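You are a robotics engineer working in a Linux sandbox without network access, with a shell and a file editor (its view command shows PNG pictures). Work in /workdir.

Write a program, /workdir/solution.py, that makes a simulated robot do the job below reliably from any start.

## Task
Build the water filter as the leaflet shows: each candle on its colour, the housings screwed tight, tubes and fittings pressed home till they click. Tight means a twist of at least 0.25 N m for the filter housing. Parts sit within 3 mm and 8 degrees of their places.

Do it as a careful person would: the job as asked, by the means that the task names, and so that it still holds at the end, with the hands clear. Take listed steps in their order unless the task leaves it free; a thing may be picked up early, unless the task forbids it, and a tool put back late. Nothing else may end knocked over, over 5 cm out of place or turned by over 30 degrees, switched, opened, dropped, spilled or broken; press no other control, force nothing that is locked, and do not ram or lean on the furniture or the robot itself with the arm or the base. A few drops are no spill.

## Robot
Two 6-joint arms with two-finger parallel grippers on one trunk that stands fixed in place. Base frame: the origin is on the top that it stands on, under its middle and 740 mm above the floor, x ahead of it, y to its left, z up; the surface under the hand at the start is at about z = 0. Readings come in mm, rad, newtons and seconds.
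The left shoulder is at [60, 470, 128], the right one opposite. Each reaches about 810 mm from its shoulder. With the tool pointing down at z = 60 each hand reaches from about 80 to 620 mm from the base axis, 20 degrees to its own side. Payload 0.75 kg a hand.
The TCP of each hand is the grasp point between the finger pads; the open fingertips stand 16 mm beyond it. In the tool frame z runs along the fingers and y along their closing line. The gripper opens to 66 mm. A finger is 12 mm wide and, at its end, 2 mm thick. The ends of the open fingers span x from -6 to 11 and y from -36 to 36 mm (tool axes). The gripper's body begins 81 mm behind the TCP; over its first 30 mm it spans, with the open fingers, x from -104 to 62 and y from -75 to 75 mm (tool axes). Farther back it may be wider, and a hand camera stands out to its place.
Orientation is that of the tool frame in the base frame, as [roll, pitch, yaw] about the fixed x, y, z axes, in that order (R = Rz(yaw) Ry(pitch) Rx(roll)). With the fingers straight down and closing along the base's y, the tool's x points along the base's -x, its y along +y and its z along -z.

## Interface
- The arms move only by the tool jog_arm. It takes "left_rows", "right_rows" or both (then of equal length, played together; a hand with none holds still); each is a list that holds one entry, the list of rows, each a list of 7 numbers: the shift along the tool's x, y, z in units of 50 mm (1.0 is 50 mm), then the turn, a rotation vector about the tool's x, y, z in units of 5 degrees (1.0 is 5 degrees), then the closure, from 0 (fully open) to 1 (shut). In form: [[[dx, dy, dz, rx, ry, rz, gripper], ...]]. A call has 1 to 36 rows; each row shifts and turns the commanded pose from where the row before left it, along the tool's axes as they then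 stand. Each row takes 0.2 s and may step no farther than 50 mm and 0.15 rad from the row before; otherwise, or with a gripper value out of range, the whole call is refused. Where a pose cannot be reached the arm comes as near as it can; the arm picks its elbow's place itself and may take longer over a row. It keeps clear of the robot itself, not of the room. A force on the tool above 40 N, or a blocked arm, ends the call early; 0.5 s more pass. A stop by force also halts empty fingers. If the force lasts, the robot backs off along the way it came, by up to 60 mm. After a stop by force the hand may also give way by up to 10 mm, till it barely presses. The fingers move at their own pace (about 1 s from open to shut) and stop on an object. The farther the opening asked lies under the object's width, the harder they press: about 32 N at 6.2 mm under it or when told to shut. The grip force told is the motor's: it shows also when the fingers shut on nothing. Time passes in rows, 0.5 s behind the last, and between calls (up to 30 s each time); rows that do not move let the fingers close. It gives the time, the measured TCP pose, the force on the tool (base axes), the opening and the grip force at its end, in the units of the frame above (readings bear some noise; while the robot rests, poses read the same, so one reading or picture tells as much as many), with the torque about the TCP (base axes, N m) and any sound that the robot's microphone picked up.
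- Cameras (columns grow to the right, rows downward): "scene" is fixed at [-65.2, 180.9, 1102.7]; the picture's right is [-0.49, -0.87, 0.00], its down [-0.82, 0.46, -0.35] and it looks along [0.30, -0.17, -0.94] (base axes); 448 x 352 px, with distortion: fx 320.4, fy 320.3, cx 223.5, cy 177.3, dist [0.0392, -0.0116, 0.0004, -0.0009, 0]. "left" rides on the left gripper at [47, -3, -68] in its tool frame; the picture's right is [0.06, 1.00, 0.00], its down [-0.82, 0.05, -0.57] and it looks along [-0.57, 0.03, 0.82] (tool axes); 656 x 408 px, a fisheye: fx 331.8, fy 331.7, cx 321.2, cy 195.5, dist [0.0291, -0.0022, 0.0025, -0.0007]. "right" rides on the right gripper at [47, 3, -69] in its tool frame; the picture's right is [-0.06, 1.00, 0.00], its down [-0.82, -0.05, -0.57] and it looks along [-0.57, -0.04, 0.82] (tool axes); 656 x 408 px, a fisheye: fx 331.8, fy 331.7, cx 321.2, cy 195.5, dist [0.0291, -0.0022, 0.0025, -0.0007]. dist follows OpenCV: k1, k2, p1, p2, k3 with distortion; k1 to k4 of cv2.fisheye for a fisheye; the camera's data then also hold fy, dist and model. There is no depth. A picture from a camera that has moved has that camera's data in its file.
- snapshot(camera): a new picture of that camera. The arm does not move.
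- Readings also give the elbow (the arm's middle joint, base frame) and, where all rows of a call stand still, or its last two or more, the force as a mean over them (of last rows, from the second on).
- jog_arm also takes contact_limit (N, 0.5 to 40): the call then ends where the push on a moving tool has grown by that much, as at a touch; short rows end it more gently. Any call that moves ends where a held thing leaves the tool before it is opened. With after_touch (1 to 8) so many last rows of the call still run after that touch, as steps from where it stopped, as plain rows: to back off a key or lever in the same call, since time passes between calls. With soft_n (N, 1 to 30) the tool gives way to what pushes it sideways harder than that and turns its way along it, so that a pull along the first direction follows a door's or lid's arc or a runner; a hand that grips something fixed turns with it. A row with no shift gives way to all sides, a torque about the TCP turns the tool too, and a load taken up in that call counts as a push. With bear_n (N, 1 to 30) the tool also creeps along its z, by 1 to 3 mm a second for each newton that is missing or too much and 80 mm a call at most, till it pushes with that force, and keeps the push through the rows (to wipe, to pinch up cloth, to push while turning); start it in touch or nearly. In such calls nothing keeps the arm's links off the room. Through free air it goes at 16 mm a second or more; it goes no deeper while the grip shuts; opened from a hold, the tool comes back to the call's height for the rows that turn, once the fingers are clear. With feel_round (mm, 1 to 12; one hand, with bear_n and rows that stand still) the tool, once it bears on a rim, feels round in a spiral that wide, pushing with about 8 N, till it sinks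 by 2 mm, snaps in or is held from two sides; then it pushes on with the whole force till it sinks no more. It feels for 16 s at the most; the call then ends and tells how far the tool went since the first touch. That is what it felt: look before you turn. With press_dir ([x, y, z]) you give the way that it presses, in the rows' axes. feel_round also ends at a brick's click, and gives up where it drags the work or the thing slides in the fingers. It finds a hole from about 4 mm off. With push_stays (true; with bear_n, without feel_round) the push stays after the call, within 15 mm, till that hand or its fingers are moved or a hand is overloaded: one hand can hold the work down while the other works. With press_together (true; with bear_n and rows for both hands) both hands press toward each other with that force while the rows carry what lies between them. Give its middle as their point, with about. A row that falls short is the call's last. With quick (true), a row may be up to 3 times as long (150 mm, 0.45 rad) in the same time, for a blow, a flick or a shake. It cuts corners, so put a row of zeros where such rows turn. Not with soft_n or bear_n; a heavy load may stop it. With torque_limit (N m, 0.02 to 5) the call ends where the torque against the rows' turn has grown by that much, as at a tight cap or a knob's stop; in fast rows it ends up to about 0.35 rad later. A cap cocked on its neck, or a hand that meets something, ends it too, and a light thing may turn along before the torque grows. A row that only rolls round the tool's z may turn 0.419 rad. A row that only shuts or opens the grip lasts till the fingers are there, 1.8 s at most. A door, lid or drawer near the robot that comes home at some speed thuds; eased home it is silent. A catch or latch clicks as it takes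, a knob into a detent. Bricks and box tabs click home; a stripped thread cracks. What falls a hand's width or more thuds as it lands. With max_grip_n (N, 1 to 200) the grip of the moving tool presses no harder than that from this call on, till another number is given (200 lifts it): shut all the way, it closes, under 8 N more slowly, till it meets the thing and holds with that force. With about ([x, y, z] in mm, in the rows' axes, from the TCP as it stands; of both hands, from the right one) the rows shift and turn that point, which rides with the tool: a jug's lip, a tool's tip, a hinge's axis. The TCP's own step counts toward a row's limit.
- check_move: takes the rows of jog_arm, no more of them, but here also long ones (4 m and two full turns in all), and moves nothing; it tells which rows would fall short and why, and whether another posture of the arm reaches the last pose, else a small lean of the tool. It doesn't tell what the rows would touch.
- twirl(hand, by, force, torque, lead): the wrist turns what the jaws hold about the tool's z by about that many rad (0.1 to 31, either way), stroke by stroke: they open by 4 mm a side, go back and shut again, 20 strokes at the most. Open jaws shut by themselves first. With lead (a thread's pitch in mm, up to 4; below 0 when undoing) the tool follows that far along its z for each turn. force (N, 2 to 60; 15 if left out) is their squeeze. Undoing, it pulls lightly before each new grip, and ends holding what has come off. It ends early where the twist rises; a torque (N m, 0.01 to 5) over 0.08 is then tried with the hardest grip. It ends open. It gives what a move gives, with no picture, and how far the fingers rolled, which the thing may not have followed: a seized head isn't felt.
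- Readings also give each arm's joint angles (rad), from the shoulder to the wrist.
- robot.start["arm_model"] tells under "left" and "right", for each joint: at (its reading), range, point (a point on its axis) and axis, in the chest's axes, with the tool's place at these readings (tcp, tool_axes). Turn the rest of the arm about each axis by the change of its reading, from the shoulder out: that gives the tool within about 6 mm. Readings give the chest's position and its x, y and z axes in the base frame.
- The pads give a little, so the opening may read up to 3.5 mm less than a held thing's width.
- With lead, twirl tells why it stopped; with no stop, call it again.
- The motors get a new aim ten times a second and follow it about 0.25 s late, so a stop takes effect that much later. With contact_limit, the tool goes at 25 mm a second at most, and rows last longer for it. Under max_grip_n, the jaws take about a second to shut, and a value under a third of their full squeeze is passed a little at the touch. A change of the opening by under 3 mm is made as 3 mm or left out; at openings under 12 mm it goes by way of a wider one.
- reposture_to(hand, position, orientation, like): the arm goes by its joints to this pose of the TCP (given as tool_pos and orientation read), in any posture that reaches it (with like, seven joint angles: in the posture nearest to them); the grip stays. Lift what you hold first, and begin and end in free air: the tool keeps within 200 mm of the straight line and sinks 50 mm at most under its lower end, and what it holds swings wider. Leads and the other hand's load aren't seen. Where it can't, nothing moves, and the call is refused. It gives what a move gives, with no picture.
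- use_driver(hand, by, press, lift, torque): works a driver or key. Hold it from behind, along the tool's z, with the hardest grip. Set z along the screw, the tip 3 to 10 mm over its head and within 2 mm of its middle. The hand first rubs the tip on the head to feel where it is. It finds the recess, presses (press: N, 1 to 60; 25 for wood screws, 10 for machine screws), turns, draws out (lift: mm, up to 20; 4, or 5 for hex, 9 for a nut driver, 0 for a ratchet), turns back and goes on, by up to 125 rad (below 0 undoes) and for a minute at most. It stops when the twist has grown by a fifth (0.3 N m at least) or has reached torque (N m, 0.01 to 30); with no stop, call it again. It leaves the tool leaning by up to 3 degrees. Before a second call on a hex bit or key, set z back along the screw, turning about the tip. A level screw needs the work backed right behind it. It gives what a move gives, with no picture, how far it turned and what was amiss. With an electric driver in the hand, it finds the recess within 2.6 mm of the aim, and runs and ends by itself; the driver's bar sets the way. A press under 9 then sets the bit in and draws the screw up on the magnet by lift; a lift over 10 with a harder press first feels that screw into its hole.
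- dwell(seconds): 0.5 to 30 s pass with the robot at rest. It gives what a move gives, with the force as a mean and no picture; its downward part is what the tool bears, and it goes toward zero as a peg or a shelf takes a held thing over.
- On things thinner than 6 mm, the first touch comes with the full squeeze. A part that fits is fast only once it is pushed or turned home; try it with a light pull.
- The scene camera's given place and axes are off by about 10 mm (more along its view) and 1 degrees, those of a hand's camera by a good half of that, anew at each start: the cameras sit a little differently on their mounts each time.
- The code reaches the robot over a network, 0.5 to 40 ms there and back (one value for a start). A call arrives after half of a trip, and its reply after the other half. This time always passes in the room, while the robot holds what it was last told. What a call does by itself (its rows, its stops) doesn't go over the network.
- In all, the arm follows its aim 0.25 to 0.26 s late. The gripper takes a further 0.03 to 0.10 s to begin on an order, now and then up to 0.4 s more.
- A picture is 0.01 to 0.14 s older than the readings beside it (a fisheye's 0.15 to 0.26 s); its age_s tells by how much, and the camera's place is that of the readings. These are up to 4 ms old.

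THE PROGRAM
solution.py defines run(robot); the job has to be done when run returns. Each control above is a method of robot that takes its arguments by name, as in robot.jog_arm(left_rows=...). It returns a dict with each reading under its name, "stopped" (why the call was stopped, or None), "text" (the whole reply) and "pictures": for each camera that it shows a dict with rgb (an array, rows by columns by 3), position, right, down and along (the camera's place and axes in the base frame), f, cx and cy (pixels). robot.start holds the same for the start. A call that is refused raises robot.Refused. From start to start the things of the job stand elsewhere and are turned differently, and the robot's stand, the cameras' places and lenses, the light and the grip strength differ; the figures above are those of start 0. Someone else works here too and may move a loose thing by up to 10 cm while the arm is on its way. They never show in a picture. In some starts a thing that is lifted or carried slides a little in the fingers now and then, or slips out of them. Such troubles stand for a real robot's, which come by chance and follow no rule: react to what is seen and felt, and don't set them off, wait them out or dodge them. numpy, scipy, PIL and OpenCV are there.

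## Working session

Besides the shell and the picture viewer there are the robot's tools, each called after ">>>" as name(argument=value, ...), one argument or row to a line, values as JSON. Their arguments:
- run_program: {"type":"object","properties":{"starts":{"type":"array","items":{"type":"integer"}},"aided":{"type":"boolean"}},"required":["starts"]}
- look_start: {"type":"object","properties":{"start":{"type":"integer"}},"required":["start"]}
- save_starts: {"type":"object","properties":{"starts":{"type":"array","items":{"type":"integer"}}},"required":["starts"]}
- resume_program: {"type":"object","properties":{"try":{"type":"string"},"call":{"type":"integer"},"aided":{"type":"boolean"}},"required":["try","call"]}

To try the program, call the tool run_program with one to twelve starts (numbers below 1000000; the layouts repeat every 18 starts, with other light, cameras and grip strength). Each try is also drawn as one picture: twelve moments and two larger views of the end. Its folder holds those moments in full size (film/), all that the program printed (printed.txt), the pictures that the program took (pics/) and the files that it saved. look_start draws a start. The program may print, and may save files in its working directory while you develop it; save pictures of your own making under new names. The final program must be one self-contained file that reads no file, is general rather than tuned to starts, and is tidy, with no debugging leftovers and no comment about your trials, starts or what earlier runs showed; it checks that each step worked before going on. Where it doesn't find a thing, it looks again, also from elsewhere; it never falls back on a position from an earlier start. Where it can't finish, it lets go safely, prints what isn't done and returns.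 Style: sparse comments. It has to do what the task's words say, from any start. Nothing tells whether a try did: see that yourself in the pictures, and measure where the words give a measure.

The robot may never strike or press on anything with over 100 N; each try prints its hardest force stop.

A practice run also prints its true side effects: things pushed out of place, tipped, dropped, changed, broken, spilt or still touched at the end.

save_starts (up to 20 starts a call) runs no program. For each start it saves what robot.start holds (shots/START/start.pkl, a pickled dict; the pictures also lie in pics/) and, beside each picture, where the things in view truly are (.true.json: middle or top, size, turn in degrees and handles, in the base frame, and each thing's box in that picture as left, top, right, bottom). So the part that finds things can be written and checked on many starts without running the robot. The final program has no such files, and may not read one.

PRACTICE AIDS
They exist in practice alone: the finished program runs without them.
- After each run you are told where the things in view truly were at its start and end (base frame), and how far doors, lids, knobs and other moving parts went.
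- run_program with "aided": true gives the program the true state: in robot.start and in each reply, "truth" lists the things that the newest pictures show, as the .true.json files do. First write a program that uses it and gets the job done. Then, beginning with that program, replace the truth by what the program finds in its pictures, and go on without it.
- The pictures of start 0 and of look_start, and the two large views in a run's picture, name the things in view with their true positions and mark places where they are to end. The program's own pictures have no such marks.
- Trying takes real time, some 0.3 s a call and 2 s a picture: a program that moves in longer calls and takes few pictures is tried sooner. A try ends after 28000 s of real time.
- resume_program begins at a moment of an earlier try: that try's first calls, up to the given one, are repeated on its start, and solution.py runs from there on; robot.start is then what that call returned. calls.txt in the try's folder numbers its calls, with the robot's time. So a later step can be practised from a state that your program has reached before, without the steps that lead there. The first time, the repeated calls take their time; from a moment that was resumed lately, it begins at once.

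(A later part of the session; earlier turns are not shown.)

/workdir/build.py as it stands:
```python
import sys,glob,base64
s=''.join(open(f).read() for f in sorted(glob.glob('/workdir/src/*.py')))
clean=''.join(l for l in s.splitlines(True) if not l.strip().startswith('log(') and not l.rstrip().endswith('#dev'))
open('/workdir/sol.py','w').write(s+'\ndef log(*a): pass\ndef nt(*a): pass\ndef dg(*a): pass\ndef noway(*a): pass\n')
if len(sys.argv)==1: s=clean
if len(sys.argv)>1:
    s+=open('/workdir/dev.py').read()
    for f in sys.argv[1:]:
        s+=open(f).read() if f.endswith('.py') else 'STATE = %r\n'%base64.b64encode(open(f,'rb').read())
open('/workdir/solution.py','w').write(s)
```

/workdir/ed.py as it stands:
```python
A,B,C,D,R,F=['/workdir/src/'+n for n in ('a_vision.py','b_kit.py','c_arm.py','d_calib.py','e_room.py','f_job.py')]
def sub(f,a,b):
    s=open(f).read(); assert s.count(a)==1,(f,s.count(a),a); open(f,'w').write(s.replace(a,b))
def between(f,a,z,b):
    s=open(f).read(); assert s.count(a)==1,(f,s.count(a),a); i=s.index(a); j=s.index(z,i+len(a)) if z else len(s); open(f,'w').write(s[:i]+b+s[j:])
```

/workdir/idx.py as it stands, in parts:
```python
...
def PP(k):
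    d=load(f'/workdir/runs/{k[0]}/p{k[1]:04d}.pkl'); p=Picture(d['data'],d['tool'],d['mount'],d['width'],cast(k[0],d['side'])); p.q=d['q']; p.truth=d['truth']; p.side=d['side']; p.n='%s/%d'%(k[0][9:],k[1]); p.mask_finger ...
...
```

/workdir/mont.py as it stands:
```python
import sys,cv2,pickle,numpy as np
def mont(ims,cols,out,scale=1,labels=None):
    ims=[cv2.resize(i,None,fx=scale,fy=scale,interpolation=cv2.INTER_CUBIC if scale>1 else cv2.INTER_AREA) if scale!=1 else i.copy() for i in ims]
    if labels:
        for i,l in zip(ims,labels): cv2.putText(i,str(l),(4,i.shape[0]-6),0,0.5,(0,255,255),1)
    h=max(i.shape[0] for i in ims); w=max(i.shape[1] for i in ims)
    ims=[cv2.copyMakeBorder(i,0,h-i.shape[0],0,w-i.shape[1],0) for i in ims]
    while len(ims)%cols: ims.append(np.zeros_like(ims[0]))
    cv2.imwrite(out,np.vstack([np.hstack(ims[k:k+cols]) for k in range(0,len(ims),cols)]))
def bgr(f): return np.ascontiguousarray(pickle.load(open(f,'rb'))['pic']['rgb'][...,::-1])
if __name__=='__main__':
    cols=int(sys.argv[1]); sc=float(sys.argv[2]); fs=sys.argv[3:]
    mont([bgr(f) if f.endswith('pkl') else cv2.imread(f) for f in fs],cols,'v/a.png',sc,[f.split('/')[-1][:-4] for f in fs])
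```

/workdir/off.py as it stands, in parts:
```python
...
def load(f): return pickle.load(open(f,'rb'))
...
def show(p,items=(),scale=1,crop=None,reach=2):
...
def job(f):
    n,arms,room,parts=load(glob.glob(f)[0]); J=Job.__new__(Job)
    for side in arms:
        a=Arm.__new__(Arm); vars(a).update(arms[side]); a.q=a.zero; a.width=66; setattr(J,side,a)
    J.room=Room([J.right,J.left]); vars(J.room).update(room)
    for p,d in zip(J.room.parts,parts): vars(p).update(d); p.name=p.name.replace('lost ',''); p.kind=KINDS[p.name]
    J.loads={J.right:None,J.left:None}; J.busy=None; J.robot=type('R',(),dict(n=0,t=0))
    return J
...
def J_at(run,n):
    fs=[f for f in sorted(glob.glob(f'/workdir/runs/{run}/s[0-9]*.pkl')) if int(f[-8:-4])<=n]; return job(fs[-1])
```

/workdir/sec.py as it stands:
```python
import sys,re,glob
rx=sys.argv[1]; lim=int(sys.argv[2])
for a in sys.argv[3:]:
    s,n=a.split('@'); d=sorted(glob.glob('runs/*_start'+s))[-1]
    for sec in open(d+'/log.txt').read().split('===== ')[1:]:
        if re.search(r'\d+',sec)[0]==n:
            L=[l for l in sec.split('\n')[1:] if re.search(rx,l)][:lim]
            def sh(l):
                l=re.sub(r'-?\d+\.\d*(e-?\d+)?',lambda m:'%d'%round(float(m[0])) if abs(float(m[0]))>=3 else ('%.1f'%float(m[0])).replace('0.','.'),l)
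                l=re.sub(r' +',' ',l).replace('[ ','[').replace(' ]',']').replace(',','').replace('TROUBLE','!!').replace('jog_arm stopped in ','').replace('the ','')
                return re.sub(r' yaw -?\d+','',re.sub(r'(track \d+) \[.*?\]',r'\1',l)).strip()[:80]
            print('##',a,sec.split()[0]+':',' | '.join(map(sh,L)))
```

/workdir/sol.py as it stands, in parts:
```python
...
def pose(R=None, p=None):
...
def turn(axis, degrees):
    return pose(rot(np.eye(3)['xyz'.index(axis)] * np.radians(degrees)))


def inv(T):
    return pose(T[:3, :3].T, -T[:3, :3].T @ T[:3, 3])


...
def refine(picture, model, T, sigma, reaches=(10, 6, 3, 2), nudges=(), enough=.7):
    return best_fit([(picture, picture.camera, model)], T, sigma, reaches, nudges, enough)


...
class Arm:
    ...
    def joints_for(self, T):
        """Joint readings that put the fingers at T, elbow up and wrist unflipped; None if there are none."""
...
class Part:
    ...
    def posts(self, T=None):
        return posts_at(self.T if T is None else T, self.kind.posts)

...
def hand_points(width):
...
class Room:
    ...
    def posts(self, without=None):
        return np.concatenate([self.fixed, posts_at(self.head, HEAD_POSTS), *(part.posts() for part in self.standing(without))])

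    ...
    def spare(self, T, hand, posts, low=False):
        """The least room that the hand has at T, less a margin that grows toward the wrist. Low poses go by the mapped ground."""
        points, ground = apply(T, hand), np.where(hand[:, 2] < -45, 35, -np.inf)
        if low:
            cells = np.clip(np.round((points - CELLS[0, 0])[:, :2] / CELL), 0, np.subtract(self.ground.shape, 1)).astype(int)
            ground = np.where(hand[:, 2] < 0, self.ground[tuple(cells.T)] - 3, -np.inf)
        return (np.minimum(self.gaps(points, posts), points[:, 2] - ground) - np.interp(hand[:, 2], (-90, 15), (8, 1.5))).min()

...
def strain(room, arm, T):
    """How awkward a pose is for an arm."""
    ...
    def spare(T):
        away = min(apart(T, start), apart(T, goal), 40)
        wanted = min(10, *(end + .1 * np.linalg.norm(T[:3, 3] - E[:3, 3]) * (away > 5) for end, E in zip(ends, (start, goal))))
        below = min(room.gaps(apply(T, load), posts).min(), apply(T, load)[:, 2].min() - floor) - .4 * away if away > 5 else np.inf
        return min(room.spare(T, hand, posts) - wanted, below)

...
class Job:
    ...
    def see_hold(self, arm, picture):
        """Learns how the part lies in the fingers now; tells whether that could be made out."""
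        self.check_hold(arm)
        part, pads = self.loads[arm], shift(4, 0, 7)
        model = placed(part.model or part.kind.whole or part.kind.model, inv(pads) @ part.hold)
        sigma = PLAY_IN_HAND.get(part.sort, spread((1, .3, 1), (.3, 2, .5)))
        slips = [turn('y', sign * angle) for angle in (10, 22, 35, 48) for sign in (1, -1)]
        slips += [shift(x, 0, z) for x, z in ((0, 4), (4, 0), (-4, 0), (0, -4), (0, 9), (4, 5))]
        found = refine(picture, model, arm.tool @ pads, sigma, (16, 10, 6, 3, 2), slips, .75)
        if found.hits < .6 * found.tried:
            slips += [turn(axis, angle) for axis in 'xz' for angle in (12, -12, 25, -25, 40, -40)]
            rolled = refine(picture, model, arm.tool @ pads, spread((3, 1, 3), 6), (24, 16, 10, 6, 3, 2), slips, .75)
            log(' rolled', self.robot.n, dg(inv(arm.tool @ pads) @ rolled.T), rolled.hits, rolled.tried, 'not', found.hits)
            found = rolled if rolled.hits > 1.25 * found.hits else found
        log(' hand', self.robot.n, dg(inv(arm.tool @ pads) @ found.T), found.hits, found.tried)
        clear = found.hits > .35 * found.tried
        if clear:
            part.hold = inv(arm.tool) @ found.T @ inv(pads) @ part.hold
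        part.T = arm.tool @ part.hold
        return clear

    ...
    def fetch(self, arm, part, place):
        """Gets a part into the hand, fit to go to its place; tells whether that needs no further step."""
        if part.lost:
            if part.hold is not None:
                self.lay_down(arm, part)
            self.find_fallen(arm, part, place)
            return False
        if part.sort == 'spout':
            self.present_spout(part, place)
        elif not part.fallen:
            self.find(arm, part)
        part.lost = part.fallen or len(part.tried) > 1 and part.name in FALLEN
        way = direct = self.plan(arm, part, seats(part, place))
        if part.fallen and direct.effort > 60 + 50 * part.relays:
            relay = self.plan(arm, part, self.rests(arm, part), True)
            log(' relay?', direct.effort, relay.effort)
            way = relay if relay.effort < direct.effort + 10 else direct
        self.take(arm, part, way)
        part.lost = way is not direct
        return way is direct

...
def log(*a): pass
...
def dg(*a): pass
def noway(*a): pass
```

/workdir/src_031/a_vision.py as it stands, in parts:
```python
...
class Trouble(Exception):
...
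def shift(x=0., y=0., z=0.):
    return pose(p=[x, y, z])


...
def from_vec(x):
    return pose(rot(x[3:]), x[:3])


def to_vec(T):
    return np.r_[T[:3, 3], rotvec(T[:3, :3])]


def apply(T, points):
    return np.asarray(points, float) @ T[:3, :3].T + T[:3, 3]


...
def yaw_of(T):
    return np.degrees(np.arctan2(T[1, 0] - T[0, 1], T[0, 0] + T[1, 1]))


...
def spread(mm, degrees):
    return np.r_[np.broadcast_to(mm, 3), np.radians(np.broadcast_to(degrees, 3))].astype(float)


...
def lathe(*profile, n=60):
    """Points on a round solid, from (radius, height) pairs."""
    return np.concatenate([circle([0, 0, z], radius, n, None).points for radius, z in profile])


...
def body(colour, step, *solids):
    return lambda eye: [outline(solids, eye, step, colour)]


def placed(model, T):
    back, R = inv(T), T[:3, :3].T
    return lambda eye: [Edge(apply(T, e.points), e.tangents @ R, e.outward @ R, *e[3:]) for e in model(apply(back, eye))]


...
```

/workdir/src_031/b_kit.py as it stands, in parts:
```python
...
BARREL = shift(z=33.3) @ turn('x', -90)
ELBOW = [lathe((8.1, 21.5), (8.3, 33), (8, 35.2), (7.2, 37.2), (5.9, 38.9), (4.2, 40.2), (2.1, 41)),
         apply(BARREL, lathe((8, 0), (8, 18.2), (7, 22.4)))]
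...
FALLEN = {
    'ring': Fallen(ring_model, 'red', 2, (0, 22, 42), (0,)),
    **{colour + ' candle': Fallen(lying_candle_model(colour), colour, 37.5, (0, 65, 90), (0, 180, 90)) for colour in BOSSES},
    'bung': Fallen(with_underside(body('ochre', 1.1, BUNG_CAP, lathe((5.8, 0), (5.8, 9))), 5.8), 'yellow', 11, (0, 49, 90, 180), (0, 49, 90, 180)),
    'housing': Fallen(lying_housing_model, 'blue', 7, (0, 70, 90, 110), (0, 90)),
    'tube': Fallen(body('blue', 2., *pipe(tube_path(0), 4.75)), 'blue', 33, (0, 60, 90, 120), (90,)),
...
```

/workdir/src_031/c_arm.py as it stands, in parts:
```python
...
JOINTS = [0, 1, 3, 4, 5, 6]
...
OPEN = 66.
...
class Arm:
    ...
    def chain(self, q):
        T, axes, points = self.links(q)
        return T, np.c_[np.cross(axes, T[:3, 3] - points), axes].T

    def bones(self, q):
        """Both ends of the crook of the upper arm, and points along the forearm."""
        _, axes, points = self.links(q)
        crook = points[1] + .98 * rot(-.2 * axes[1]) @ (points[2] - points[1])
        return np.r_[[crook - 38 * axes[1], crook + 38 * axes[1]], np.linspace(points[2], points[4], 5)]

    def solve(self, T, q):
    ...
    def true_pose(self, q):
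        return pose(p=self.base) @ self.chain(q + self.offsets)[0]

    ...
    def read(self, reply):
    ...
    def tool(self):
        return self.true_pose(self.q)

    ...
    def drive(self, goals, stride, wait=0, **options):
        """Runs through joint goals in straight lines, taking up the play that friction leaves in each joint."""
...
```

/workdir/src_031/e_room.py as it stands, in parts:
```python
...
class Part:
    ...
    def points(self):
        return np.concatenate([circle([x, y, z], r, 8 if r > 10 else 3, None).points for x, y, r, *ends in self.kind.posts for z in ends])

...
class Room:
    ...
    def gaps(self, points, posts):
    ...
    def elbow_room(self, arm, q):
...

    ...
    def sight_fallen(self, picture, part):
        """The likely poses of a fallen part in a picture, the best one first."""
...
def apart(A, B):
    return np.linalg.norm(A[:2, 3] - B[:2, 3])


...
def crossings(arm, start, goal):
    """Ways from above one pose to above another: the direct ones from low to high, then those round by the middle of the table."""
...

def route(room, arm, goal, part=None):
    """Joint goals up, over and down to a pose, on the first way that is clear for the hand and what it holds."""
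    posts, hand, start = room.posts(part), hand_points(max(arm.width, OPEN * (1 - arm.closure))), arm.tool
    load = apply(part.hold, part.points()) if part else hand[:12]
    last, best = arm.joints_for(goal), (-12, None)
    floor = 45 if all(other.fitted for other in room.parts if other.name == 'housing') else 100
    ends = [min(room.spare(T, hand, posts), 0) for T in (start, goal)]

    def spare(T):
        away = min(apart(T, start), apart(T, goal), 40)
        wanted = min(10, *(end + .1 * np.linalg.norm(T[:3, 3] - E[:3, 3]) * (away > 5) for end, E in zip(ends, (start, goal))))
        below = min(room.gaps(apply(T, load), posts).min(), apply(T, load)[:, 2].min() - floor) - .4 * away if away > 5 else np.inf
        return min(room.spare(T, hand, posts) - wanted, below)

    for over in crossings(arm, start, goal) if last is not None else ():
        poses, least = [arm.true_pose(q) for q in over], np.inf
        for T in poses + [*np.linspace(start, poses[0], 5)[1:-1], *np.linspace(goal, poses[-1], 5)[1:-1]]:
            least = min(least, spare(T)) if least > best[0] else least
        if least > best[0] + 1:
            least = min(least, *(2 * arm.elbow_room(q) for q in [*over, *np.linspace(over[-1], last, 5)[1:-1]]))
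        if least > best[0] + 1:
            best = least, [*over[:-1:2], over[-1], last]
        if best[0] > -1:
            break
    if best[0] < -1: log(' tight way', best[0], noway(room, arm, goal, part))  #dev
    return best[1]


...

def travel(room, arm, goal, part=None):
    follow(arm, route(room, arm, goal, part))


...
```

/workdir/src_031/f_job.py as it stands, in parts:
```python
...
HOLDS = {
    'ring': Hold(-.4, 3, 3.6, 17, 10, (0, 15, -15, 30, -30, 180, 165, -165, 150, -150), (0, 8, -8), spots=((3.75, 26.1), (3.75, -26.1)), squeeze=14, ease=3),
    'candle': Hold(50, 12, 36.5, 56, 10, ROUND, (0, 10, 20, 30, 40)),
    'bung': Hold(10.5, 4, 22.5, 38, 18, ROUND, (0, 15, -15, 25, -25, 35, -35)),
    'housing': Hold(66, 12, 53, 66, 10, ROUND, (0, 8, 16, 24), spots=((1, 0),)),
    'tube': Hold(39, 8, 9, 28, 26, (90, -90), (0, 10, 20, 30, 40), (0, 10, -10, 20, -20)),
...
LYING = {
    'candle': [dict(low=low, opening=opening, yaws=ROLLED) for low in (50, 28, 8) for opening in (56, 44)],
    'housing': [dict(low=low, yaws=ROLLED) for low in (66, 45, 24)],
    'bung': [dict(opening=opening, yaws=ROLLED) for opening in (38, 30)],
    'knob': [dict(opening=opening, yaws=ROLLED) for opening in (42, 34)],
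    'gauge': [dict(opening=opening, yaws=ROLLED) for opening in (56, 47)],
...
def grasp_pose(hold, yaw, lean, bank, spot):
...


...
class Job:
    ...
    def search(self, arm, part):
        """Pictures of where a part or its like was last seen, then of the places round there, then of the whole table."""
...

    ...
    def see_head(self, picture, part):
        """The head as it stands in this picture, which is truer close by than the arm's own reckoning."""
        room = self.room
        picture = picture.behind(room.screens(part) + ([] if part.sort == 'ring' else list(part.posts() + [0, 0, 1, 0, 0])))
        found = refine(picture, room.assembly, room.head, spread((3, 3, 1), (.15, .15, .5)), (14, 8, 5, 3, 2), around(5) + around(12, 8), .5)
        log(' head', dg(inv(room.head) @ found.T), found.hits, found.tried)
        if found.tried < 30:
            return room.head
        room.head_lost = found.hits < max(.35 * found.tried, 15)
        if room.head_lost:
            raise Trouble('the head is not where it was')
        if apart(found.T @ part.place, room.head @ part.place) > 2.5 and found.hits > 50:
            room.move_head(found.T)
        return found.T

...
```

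```bash
cd /workdir && export OMP_NUM_THREADS=1; python3 - <<'E'
from ed import *
sub(F,"""        found = refine(picture, model, arm.tool @ pads, sigma, (16, 10, 6, 3, 2), slips, .75)
""","""        if part.sort == 'spout':
            slips += [pose(p=-way * part.hold[:3, 2]) @ turn('y', angle) for way in (7, 14, 21, 28) for angle in (0, -10, 10, -20)]
        found = refine(picture, model, arm.tool @ pads, sigma, (16, 10, 6, 3, 2), slips, .75)
""")
E
python3 build.py exp.py; cat > t3.py <<'E'
from idx import *
import sol,time
sol.log=print; sol.dg=dg
for run,n in (('031_start74',1781),('031_start79',1455),('031_start81',1096)):
    p=PP((run,n)); J=J_at(run,n); part=J.room.parts[-1]; a=J.right; a.q=p.q; a.width=p.width; J.loads[a]=part; t=time.time()
    print(J.see_hold(a,p),time.time()-t)
    T=J.room.head@part.place@inv(part.hold); print(a.joints_for(T),J.room.spare(T,hand_points(a.width),J.room.posts(part)),strain(J.room,a,T))
E
python3 t3.py;  python3 sec.py 'plan|width|TROUB|lies|FORC|AFTER|relay|tight|#' 20 76@1245 78@989 82@1404
```

```text
 hand 0 [ 18.34  -0.11   7.41  -0.44 -21.85   0.4 ] 87 108
True 0.4531822204589844
[ 0.4   0.09  1.96  0.27  1.53 -2.64] 3.3288460072207924 4.906664986670072
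 hand 0 [ 10.88  -1.43  11.08   3.38 -10.29  -2.74] 89 112
True 0.34119677543640137
[ 0.29  0.13  1.94  0.38  1.56 -2.42] 2.216957890061054 4.211090608437977
 hand 0 [ 0.81 -0.07 -0.13 -0.19 -1.09  0.2 ] 116 122
True 0.022480010986328125
[ 0.23  0.35  1.79  0.54  1.67 -2.62] 12.476293360638962 5.0694883497970675
## 76@1245 knob: plan right 4 lean 0 from [.0 .0 -1.0] to [.0 .0 -1.0] 26 | width 26 33 | #1258 t=1831 jog_arm ['heard: thud'] | FORCED DROP 1258 [499 -428 195] | !! 1259 dropped | lies 1273 [446 -440 14] 90 .8 319 383 | plan right 15 lean 45 from [-.2 -.7 -.7] to [.7 -.0 -.7] 26 | width 27 33 | #1286 t=1879 row 12 (right hand): arm was blocked (upper arm on something outsid | !! 1286 right arm was stopped on its way | #1287 t=1880 jog_arm ['right upper arm leant on something up to 5 N'] | #1297 t=1893 row 5 (right hand): it sank and bears again or is held from two sid | #1303 t=1898 jog_arm ['heard: snap'] | AFTER snap 1306
## 78@989 knob: plan right 4 lean 25 from [-.3 -.3 -.9] to [.4 -.1 -.9] 26 | width 26 32 | #1004 t=1460 jog_arm ['heard: thud'] | FORCED DROP 1004 [438 -407 311] | !! 1005 dropped | lies 1018 [465 -398 12] 90 -1.2 294 360 | plan right 37 lean 50 from [.2 -.6 -.8] to [.8 .0 -.6] 26 | width 27 33 | #1028 t=1507 row 27 (right hand): arm was blocked (upper arm on something outsid | !! 1028 right arm was stopped on its way | #1029 t=1508 jog_arm ['right upper arm leant on something up to 16 N'] | #1031 t=1511 row 7 (right hand): arm was blocked (upper arm on something outside | !! 1031 right arm was stopped on its way | #1032 t=1512 jog_arm ['right upper arm leant on something up to 7 N'] | lies 1052 [424 -346 -1.3] 12 -4 295 361 | plan right 5 lean 25 from [-.0 -.3 -1.0] to [.4 -.1 -.9] 26 | width 26 33 | #1070 t=1594 row 5 (right hand): it sank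 and bears again or is held from two sid | #1079 t=1602 jog_arm ['heard: snap'] | AFTER snap 1082
## 82@1404 knob: plan right 4 lean 25 from [-.1 -.4 -.9] to [.4 -.0 -.9] 26 | !! 1410 knob is not where it was | plan right 5 lean 25 from [.1 -.4 -.9] to [.4 -.1 -.9] 26 | width 26 33 | #1427 t=2198 jog_arm ['heard: thud'] | FORCED DROP 1427 [247 -303 144] | !! 1428 dropped | lies 1443 [291 -323 49] 166 28 336 444 | relay? inf 96 | plan right 96 lean 120 from [-.6 .5 -.7] to [-.4 .4 -.8] 26 | tight way -4 1443 | #1444 t=2247 row 24 (right hand): force on tool passed its limit at 66 N (readin | !! 1444 right arm was stopped on its way | lies 1458 [291 -323 49] 167 28 338 441 | relay? inf 151 | plan right 151 lean 160 from [.5 .1 -.8] to [-.0 -.3 -.9] 26 | width 26 33 | lies 1489 [162 -343 19] 180 -.3 345 460 | #1490 t=2336 check_move ['every row is in reach'] | #1491 t=2336 check_move ['every row is in reach']
```

```bash
cd /workdir && export OMP_NUM_THREADS=1; cat > t5.py <<'E'
from off import *
for run,N in (('031_start76',1286),('031_start78',1028),('031_start78',1031),('031_start82',1444)):
    C=load(f'runs/{run}/calls.pkl'); J=J_at(run,N); a=J.right; k=next(i for i,c in enumerate(C) if c[0]==N)
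    q=np.array(C[k][4]['right_joint angles'])[JOINTS]; q0=np.array(C[k-1][4]['right_joint angles'])[JOINTS]
    print(run,N,q,'room',a.elbow_room(q),'elbow',C[k][4]['right_elbow'],'bones',a.bones(q)[:2].round().tolist(),'wall',J.room.wall[:3,3],yaw_of(J.room.wall),'head',J.room.head[:3,3])
    T=a.chain(q0)[0]; out=[]
    for r in C[k][3]['right_rows'][0]:
        T=T@from_vec(np.array(r[:6])*spread(50,5)); q0=a.solve(T,q0); out.append('%.0f/%.0f'%(a.elbow_room(q0),J.room.spare(a.true_pose(q0),hand_points(42),J.room.posts())))
    print(' '.join(out))
    T=a.true_pose(q); P_=apply(T,hand_points(42)); g=J.room.gaps(P_,J.room.posts()); print(g.min(),hand_points(42)[g.argmin()],P_[g.argmin()])
E
python3 t5.py; python3 - <<'E'
from off import *
for f in sorted(glob.glob('runs/03[01]*/s0061.pkl')):
    J=job(f); w=J.room.wall; d=lambda x:-apply(inv(w),[x,0,0])[0]
    print(f[5:16],round(yaw_of(w)),round(d(0)),round(d(300)),round(-apply(inv(w),J.room.head[:3,3])[0]),J.room.leaflet and round(yaw_of(J.room.leaflet[0])),end=' | ')
E
```

```text
031_start76 1286 [ 1.07 -0.5   2.33 -0.44  1.18 -1.95] room -19.197202975849336 elbow [16.0, -550.1, 419.9] bones [[23.0, -615.0, 391.0], [-43.0, -578.0, 391.0]] wall [ 342.63 -606.11    0.  ] -89.0 head [ 304.53 -170.99    0.  ]
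36/50 32/54 27/59 22/62 18/65 13/68 8/71 -5/60 -16/54 -21/36 -18/31 -2/25 31/15 31/15
34.13993334386516 [  8.7 -23.   15. ] [ 251.62 -282.35  150.41]
031_start78 1028 [ 1.07 -0.58  2.25 -0.41  1.24  1.11] room -13.072139763885275 elbow [4.9, -572.0, 411.0] bones [[14.0, -634.0, 377.0], [-53.0, -598.0, 377.0]] wall [ 346.32 -608.13    0.  ] -85.0 head [ 298.21 -173.29    0.  ]
113/25 131/33 144/39 139/60 137/94 134/86 130/78 125/74 120/69 115/64 109/58 102/50 96/43 89/38 81/35 74/36 66/40 57/43 49/42 40/43 31/46 23/52 13/60 4/70 -11/59 -17/38 -5/29 40/14 40/14
59.75355599540402 [ -1.2 -23.   15. ] [ 246.58 -328.84  189.04]
031_start78 1031 [ 1.08 -0.58  2.19 -0.43  1.28  1.09] room -12.895124982139237 elbow [5.1, -572.1, 410.9] bones [[15.0, -634.0, 378.0], [-52.0, -598.0, 378.0]] wall [ 346.32 -608.13    0.  ] -85.0 head [ 298.21 -173.29    0.  ]
-2/84 2/111 10/110 -9/77 -22/58 -24/41 -9/33 37/16 37/16
58.082373923193444 [ -1.2 -23.   15. ] [ 253.21 -325.33  212.89]
031_start82 1444 [0.09 0.09 1.71 0.64 1.94 0.5 ] room 109.39298482792105 elbow [146.9, -463.1, 420.9] bones [[90.0, -506.0, 427.0], [84.0, -430.0, 427.0]] wall [ 253.85 -619.8     0.  ] -86.0 head [ 312.65 -177.91    0.  ]
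141/46 139/68 136/98 136/129 133/119 131/112 128/104 126/93 124/83 122/74 120/68 118/62 116/60 115/58 114/56 113/55 112/56 111/57 110/58 110/60 110/20 110/-6 110/-7 110/2 108/6 108/6
-0.24973277769584 [ -1.2 -23.   15. ] [ 312.74 -362.38  195.25]
030_start61 -91 620 625 440 -1 | 030_start62 -91 624 629 441 -4 | 030_start63 -88 624 614 442 2 | 030_start64 -87 632 616 439 0 | 030_start65 -88 648 638 442 8 | 030_start66 -87 620 604 438 11 | 030_start67 -89 632 627 437 -2 | 030_start68 -87 620 604 441 -1 | 030_start69 -86 644 623 440 2 | 030_start70 -86 624 603 438 7 | 030_start71 -86 640 619 438 5 | 030_start72 -87 624 608 438 -8 | 031_start73 -87 624 608 437 4 | 031_start74 -87 620 604 440 9 | 031_start75 -92 636 646 438 -3 | 031_start76 -89 612 607 437 -3 | 031_start77 -85 620 594 441 6 | 031_start78 -85 636 610 442 8 | 031_start79 -91 620 625 440 -1 | 031_start80 -91 624 629 441 -4 | 031_start81 -88 620 610 437 2 | 031_start82 -86 636 615 438 0 | 031_start83 -89 640 635 439 8 | 031_start84 -87 620 604 439 11 | 
```

```bash
cd /workdir && export OMP_NUM_THREADS=1; python3 - <<'E'
from ed import *
between(R,"def route(room","def travel(room",'''def leg(arm, first, last):
    """The joints on the way from one joint goal to the next."""
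    A, B = arm.chain(first)[0], arm.chain(last)[0]
    way = [(A @ from_vec(share * to_vec(inv(A) @ B)), first + share * (last - first)) for share in (.2, .4, .6, .8)]
    return [q for q in (arm.solve(*step) for step in way) if q is not None]


def route(room, arm, goal, part=None):
    """Joint goals up, over and down to a pose, on the first way that is clear for the hand and what it holds; and the stride for it."""
    posts, hand, start = room.posts(part), hand_points(max(arm.width, OPEN * (1 - arm.closure))), arm.tool
    load = apply(part.hold, part.points()) if part else hand[:12]
    last, best = arm.joints_for(goal), (-12, None)
    floor = 45 if all(other.fitted for other in room.parts if other.name == 'housing') else 100
    ends = [min(room.spare(T, hand, posts), 0) for T in (start, goal)]

    def spare(T):
        away = min(apart(T, start), apart(T, goal), 40)
        wanted = min(10, *(end + .1 * np.linalg.norm(T[:3, 3] - E[:3, 3]) * (away > 5) for end, E in zip(ends, (start, goal))))
        below = min(room.gaps(apply(T, load), posts).min(), apply(T, load)[:, 2].min() - floor) - .4 * away if away > 5 else np.inf
        return min(room.spare(T, hand, posts) - wanted, below)

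    for over in crossings(arm, start, goal) if last is not None else ():
        least = np.inf
        for q in over:
            least = min(least, spare(arm.true_pose(q))) if least > best[0] else least
        if least > best[0] + 1:
            legs = leg(arm, arm.q, over[0]) + leg(arm, over[-1], last)
            least = min(least, *(spare(arm.true_pose(q)) for q in legs), *(2 * arm.elbow_room(q) for q in over + legs))
        if least > best[0] + 1:
            best = least, ([*over[:-1:2], over[-1], last], 45. if least > -1 else 12.)
        if best[0] > -1:
            break
    if best[0] < -1: log(' tight way', best[0], noway(room, arm, goal, part))  #dev
    return best[1]


def follow(arm, way):
    if way is None:
        raise Trouble('there is no clear way for the %s arm' % arm.side)
    goals, stride = way
    if arm.drive([q for q, before in zip(goals, [arm.q] + goals) if np.abs(q - before).max() > 1e-4] or goals[-1:], stride, wait=1):
        raise Trouble('the %s arm was stopped on its way' % arm.side)


''')
sub(F,"room.head_lost = found.hits < max(.35 * found.tried, 15)","room.head_lost = found.hits < max((.2 if part.mishaps else .35) * found.tried, 15)")
E
grep -h "===== elbow" runs/031*/log.txt | cut -d' ' -f3 | tr '\n' ' '; python3 sec.py 'plan|width|TROUB|lies|AFTER|relay|hand |seen|lay|spare' 34 75@1059 76@955 77@1898 80@1714
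```

```text
1950 1603 1059 955 1898 934 1281 1714 903 1109 1897 1543 ## 75@1059 elbow: plan left 5 lean 20 from [.0 -.4 -.9] to [.0 -.3 -.9] 15 | width 14 33 | !! 1074 dropped | lies 1090 [286 32 7] 90 -.5 287 416 TRUE [262 23] z[.0 16] tilt 90 | relay? inf 74 | plan left 74 lean 75 from [.1 .2 -1.0] to [.3 .0 -1.0] 30 | width 29 33 | lay 1102 [473 43 8] 90 | hand 1105 [-1.7 -.2 .8 .0 3 .4] 34 61 | lies 1122 [473 44 7] 90 -.8 280 395 TRUE [445 58] z[.0 16] tilt 90 | plan left 54 lean 45 from [.7 -.0 -.7] to [-.5 -.5 -.7] 9 | width 13 33 | !! 1135 left arm was stopped | lies 1151 [462 4 7] 90 -1.0 294 397 TRUE [437 .0] z[.0 16] tilt 90 | plan left 53 lean 50 from [.6 .1 -.8] to [.8 -.0 -.6] 30 | width 29 33 | hand 1166 [-2.1 1.3 2.5 -3 33 -2.8] 28 44 | spare -10 | !! 1166 elbow sits badly in fingers | lay 1168 [445 27 8] 90 | hand 1171 [-.2 .1 .3 -.0 -.3 .0] 32 45 | lies 1188 [390 11 7] 90 -1.3 300 409 TRUE [398 34] z[.0 16] tilt 90 | relay? inf 79 | plan left 79 lean 75 from [-.2 -.1 -1.0] to [-.1 -.2 -1.0] 30 | width 29 33 | lay 1197 [445 27 8] 90 | hand 1200 [.2 .1 .3 -.0 1.1 .3] 61 86 | lies 1217 [445 26 6] 90 -1.7 298 405 TRUE [437 56] z[.0 16] tilt 90 | plan left 49 lean 50 from [-.2 -.6 -.8] to [.8 -.0 -.6] 30 | width 29 33 | hand 1234 [-1.6 1.3 .0 -1.5 31 -6] 29 44 | spare -11 | !! 1234 elbow sits badly in fingers | lay 1236 [445 27 8] 90
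## 76@955 elbow: plan left 4 lean 20 from [.0 -.4 -.9] to [.0 -.3 -.9] 15 | width 15 33 | !! 970 dropped | lies 986 [301 10 7] 90 -.8 300 390 TRUE [287 21] z[.0 16] tilt 90 | relay? inf 70 | plan left 70 lean 75 from [.1 -.2 -1.0] to [-.1 -.2 -1.0] 30 | width 29 33 | lay 995 [149 -5 8] 90 | hand 998 [.1 .1 .2 .0 1.0 .1] 34 64 | lies 1015 [148 -5 8] 90 -.2 272 397 TRUE [151 15] z[.0 16] tilt 90 | plan left 53 lean 50 from [-.2 -.6 -.8] to [.8 -.0 -.6] 30 | width 29 33 | hand 1032 [4 .0 -2.8 -2.9 -56 -5] 28 74 | spare -135 | !! 1032 elbow sits badly in fingers | lay 1034 [149 2.8 8] 90 | hand 1037 [-1.2 1.1 4 -4 12 -1.8] 33 71 | lies 1054 [161 15 8] 90 -.1 260 394 TRUE [163 34] z[.0 16] tilt 90 | plan left 57 lean 50 from [-.2 -.6 -.8] to [.8 -.0 -.6] 30 | width 29 33 | hand 1067 [-2.5 .4 3.0 -3 39 -4] 32 49 | spare -10 | !! 1067 elbow sits badly in fingers | lay 1069 [135 9 8] 90 | hand 1072 [-5 .6 13 -5 -1.0 .2] 32 52 | lies 1089 [179 18 8] 90 .1 262 409 TRUE [193 -4] z[.0 16] tilt 90 | relay? inf 75 | plan left 75 lean 90 from [-.0 .0 -1.0] to [.0 -.0 -1.0] 9 | width 14 32 | !! 1097 elbow is not in fingers | lies 1113 [179 18 8] 90 -.3 255 409 TRUE [193 -5] z[.0 16] tilt 90 | relay? inf 93 | plan left 93 lean 105 from [.1 -.2 -1.0] to [.2 .1 -1.0] 9 | width 14 33
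## 77@1898 elbow: plan left 3 lean 10 from [.0 -.2 -1.0] to [.0 -.2 -1.0] 15 | width 15 28 | !! 1916 dropped | lies 1932 [286 115 7] 90 -.9 226 369 TRUE [285 92] z[.0 16] tilt 90 | relay? inf 68 | plan left 68 lean 105 from [.1 -.2 -1.0] to [.2 -.2 -1.0] 30 | width 29 28 | lay 1943 [135 123 8] 90 | hand 1946 [-2.4 .1 2.8 -.0 5 .1] 63 81 | lies 1963 [133 122 8] 90 -.0 299 408 TRUE [144 104] z[.0 16] tilt 90 | plan left 50 lean 40 from [-.6 .5 -.6] to [-.5 -.5 -.8] 9 | !! 1972 hand does not get to elbow | lies 1987 [120 129 7] 90 -.8 302 414 TRUE [131 111] z[.0 16] tilt 90 | plan left 50 lean 40 from [-.6 .5 -.6] to [-.5 -.5 -.8] 30 | width 29 28 | hand 2005 [-3 -.1 .5 -1.1 21 4] 33 45 | spare 7 | hand 2018 [-1.3 -.1 .4 .1 6 -.2] 28 45 | seen [1.1 -16 -5 -1.5 7 .7] TRUE [323 -8] z[28 72] tilt 26 | hand 2022 [-1.0 -.1 2.6 .0 -.7 .0] 28 47 | spare -.7 | hand 2033 [.0 -.0 -.3 .0 .6 -.1] 21 47 | seen [13 -6 -8 -1.7 1.4 .8] TRUE [321 5] z[27 71] tilt 33 | hand 2037 [.4 -.1 -.5 .1 -.8 -.1] 32 47 | spare -1.0 | hand 2050 [4 .2 2.0 -.0 -35 -.4] 22 51 | seen [32 .9 -2.6 1.2 -34 .4] TRUE [316 8] z[28 71] tilt 35 | hand 2054 [-2.9 -.0 -1.8 .0 34 -.1] 23 44 | spare .6 | hand 2059 [2.5 .2 1.4 -.1 -34 -.3] 21 51 | seen [19 2.2 19 1.9 -34 -.2] TRUE [309 .0] z[48 91] tilt 35 | hand 2063 [-2.9 -.0 -.6 2.3 37 -1.6] 29 46 | spare -6 | hand 2074 [3 -.8 -.4 -3 -36 -.5] 22 49
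## 80@1714 elbow: plan left 4 lean 20 from [.1 -.3 -1.0] to [.0 -.3 -.9] 15 | width 15 32 | !! 1728 dropped | lies 1753 [274 204 8] 90 -.4 226 319 TRUE [270 182] z[.0 16] tilt 90 | relay? 122 67 | plan left 67 lean 60 from [.1 .5 -.9] to [.4 .3 -.9] 9 | width 13 33 | lay 1766 [445 155 8] 90 | hand 1769 [-3 .2 -4 -.1 .8 .2] 35 68 | lies 1786 [444 154 8] 90 -.1 336 411 TRUE [427 135] z[.0 16] tilt 90 | plan left 49 lean 50 from [.5 .4 -.8] to [.8 -.0 -.6] 30 | width 29 33 | hand 1800 [-.9 .4 3 .4 -5 -5] 30 47 | spare -5 | hand 1806 [-3 .2 1.6 .6 20 -.8] 31 48 | seen [8 -3 12 -3.0 -22 -1.1] TRUE [307 -35] z[39 84] tilt 13 | hand 1810 [-.6 -.0 .5 -.0 .6 .2] 29 47 | spare -4 | hand 1824 [-3 .0 -1.2 -.0 18 .1] 32 47 | seen [-3 3 -1.2 -1.8 -18 -.7] TRUE [293 -29] z[28 74] tilt 15 | hand 1828 [.0 .0 .6 -.1 -1.1 .4] 35 48 | spare -10 | !! 1828 elbow sits badly in fingers | lay 1830 [445 155 8] 90 | hand 1834 [.2 -.0 -.2 -.0 -.4 .1] 31 47 | lies 1851 [488 139 7] 90 -.7 281 405 TRUE [468 123] z[.0 16] tilt 90 | relay? inf 70 | plan left 70 lean 120 from [-.2 -.5 -.9] to [-.4 -.3 -.9] 30 | width 29 33 | lay 1864 [451 147 8] 90 | hand 1867 [-.6 -.1 -1.0 .1 1.2 -.4] 61 83 | lies 1884 [447 143 8] 90 -.4 286 407 TRUE [421 136] z[.0 16] tilt 90 | plan left 53 lean 40 from [.6 .4 -.6] to [-.5 -.5 -.8] 9 | !! 1895 hand does not get to elbow
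```

```bash
cd /workdir && export OMP_NUM_THREADS=1; python3 build.py exp.py; cat > t6.py <<'E'
from idx import *
ims=[]
for s,n,lean in ((75,1166,50),(76,1032,50),(77,2005,40),(80,1800,50)):
    p=PP(('031_start%d'%s,n)); pads=shift(4,0,7); best=None
    for ch in LYING['elbow'][:4:2]:
      for l in (lean,-lean):
        h=HOLDS['elbow']._replace(**ch); G=grasp_pose(h,h.yaws[0],l,0,h.spots[0]); model=placed(FALLEN['elbow'].model,inv(pads)@inv(G))
        f=refine(p,model,p.tool@pads,spread((1,.3,1),(.3,2,.5)),(16,10,6,3,2))
        if best is None or f.hits>best[0].hits: best=f,model,h.yaws,l
    f,model,*r=best; print(s,r,dg(inv(p.tool@pads)@f.T),f.hits,f.tried)
    ims.append(show(p,[(p.tool@pads,model)],2)[:400,450:850])
mont(ims,4,'v/a.png')
E
python3 t6.py
```

```text
75 [(0,), -50] [-0.1  -0.04  0.57  0.02  0.05 -0.1 ] 15 49
76 [(0,), -50] [-0.1  -0.01  0.48  0.02 -0.04 -0.12] 12 50
77 [(0,), -40] [-0.23 -0.12  0.28 -0.02  0.7   0.23] 24 48
80 [(180,), -50] [-0.56 -0.02  0.12 -0.02 -0.02  0.1 ] 16 48
```

View /workdir/v/a.png

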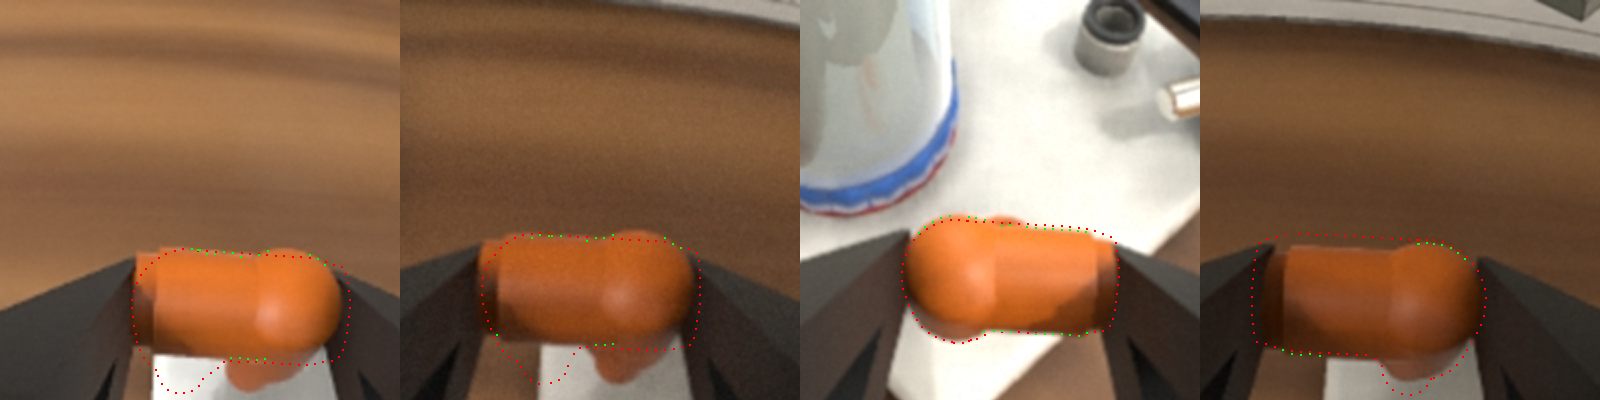

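```bash
cd /workdir && export OMP_NUM_THREADS=1; cat > t6.py <<'E'
from idx import *
ims=[];ims2=[]
for s,n,lean,side in ((75,1166,50,2),(76,1032,50,2),(77,2005,40,0),(80,1800,50,2)):
    p=PP(('031_start%d'%s,n)); pads=shift(4,0,7); best=None
    h=HOLDS['elbow']._replace(**LYING['elbow'][side]); G=grasp_pose(h,h.yaws[0],-lean,0,h.spots[0])
    for tn,L in (('orange',ims),('amber',ims2)):
        model=placed(body(tn,.9,*ELBOW,lathe((4.6,-1),(4.6,22))),inv(pads)@inv(G))
        fs=[refine(p,model,p.tool@pads@shift(x,0,z)@turn('y',a),spread((2,.7,2),(1,4,1)),(16,10,6,3,2)) for a in (0,10,20,30,-10) for x,z in ((0,0),(-2,3))]
        f=max(fs,key=lambda f:f.hits)
        print(s,tn,dg(inv(p.tool@pads)@f.T),f.hits,f.tried,[f.hits for f in fs])
        L.append(show(p,[(f.T,model)],3)[270:620,780:1180])
mont(ims+ims2,4,'v/a.png')
E
python3 t6.py
```

```text
75 orange [-1.14  1.04  0.49  0.13 30.47 -0.63] 39 65 [31, 27, 28, 29, 35, 28, 39, 32, 24, 24]
75 amber [-0.15  0.01  0.64  0.55  0.99  0.45] 50 74 [47, 47, 48, 49, 40, 44, 48, 47, 50, 49]
76 orange [-2.4   0.99  2.49 -0.06 35.97 -0.59] 33 65 [20, 19, 23, 21, 25, 19, 31, 33, 16, 19]
76 amber [-0.36  0.24  0.67 -0.51  1.28  0.19] 53 75 [51, 51, 52, 53, 39, 38, 49, 48, 41, 42]
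77 orange [-1.75 -0.15  2.33 -1.52 20.7   2.38] 49 66 [37, 38, 45, 44, 47, 49, 44, 47, 37, 33]
77 amber [-0.41 -0.43  0.99 -0.77 -0.4   1.34] 51 69 [45, 48, 41, 44, 42, 42, 44, 45, 45, 51]
80 orange [-5.21  1.05  5.11 -0.03 33.77 -0.6 ] 39 69 [27, 24, 26, 30, 29, 34, 37, 39, 24, 25]
80 amber [-4.86  0.99  4.37 -0.23 33.76 -0.37] 56 67 [42, 45, 39, 46, 45, 44, 55, 56, 44, 44]
```

View /workdir/v/a.png

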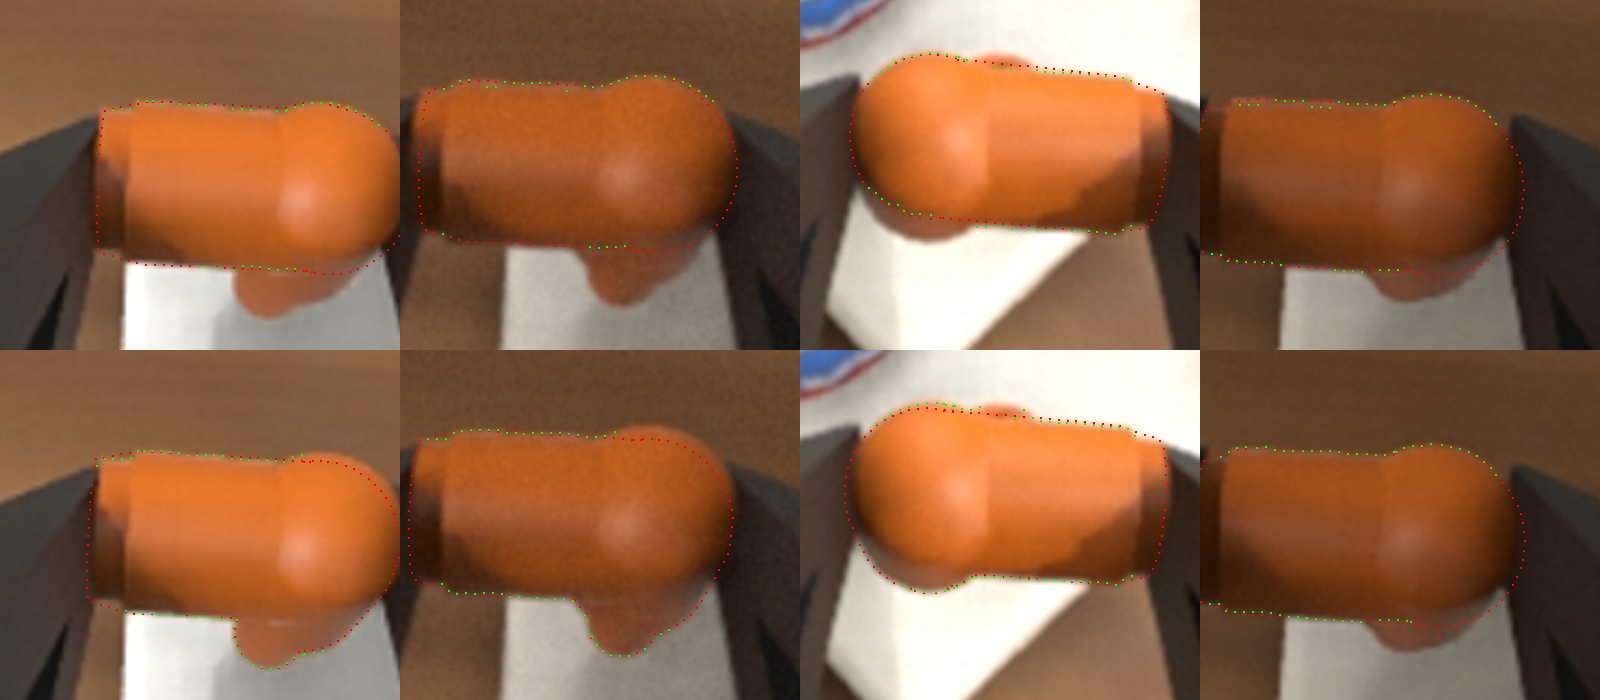

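```bash
cd /workdir && export OMP_NUM_THREADS=1; cat > t7.py <<'E'
from idx import *
import re
def solids(rs,zs,rb,rv,z0,ln):
    a=np.radians(np.linspace(-30,80,10))
    return [lathe((rv,z0),(rv,33)),lathe(*zip(rs*np.cos(a),zs+rs*np.sin(a)),n=40),apply(BARREL,lathe((rb,0),(rb,ln-3.4),(rb-.8,ln)))]
def model(x,stem): return body('amber',.9,*solids(*x),*[lathe((4.6,-1),(4.6,22))]*stem)
V=[]; pads=shift(4,0,7)
for s,n,lean,side in ((75,1166,50,2),(76,1032,50,2),(77,2005,40,0),(80,1800,50,2),(75,1234,50,2),(76,1067,50,2)):
    p=PP(('031_start%d'%s,n)); h=HOLDS['elbow']._replace(**LYING['elbow'][side]); V.append([p,p.tool@inv(grasp_pose(h,h.yaws[0],-lean,0,h.spots[0])),1,'flip'])
for f in sorted(glob.glob('runs/030*/log.txt')):
    run=f.split('/')[1]; sec=open(f).read().split('===== elbow')[1]; n=int(re.search(r' hand (\d+)',sec)[1]); p=PP((run,n)); J=J_at(run,n)
    T=J.room.head@shift(20,147.9+6,56); H=inv(p.tool)@T; H[1,3]-=apply(H,[0,0,33])[1]; V.append([p,p.tool@H,1,'hand'])
for f in sorted(glob.glob('runs/031*/log.txt')):
    run=f.split('/')[1]; sec=open(f).read().split('===== elbow')[1].split('=====')[0]
    for m in list(re.finditer(r' lies (\d+) \[(.*?)\].*\n(?:.*\n){1,3}? track (\d+)',sec))[:2]:
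        p=PP((run,int(m[3]))); J=J_at(run,int(m[3])); part=next(q for q in J.room.parts if q.name=='elbow'); part.lost=True
        g=J.room.sight_fallen(p,part)
        if g: V.append([p,g[0].T,1,'lying'])
c=shift(0,7,30)
def score(x,upd=False):
    tot={}
    for v in V:
        f=refine(v[0],placed(model(x,v[2]),inv(c)),v[1]@c,spread(1.5,3),(10,6,3,2) if upd else (4,3,2))
        if upd: v[1]=f.T@inv(c)
        tot[v[3]]=tot.get(v[3],0)+np.array(f[1:])
    return {k:round(a/b,3) for k,(a,b) in tot.items()}
x=np.array([8.3,33,8,8.1,21.5,22.4]); print(len(V),score(x,True)); best=sum(score(x).values())
for it in range(3):
    for i in range(6):
        for d in (1,-1):
            while True:
                y=x.copy(); y[i]+=d*(.2,.4,.2,.2,.6,.4)[i]; s=sum(score(y).values())
                if s>best+.003: best,x=s,y
                else: break
    print(x,score(x,True)); best=sum(score(x).values())
mont([show(v[0],[(v[1],model(x,1))],2.5,(apply(v[1],[0,7,24]),75)) for v in V[0:4:3]+V[6:18:3]+V[18::5][:2]],4,'v/a.png')
E
timeout 550 python3 t7.py
```

```text
29 {'flip': np.float64(0.695), 'hand': np.float64(0.81), 'lying': np.float64(0.67)}
[ 8.9 33.8  7.8  8.3 20.9 22. ] {'flip': np.float64(0.854), 'hand': np.float64(0.924), 'lying': np.float64(0.721)}
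[ 8.5 33.8  7.8  8.3 20.9 22. ] {'flip': np.float64(0.848), 'hand': np.float64(0.921), 'lying': np.float64(0.741)}
[ 8.5 33.8  7.8  8.3 20.9 22. ] {'flip': np.float64(0.841), 'hand': np.float64(0.925), 'lying': np.float64(0.754)}
```

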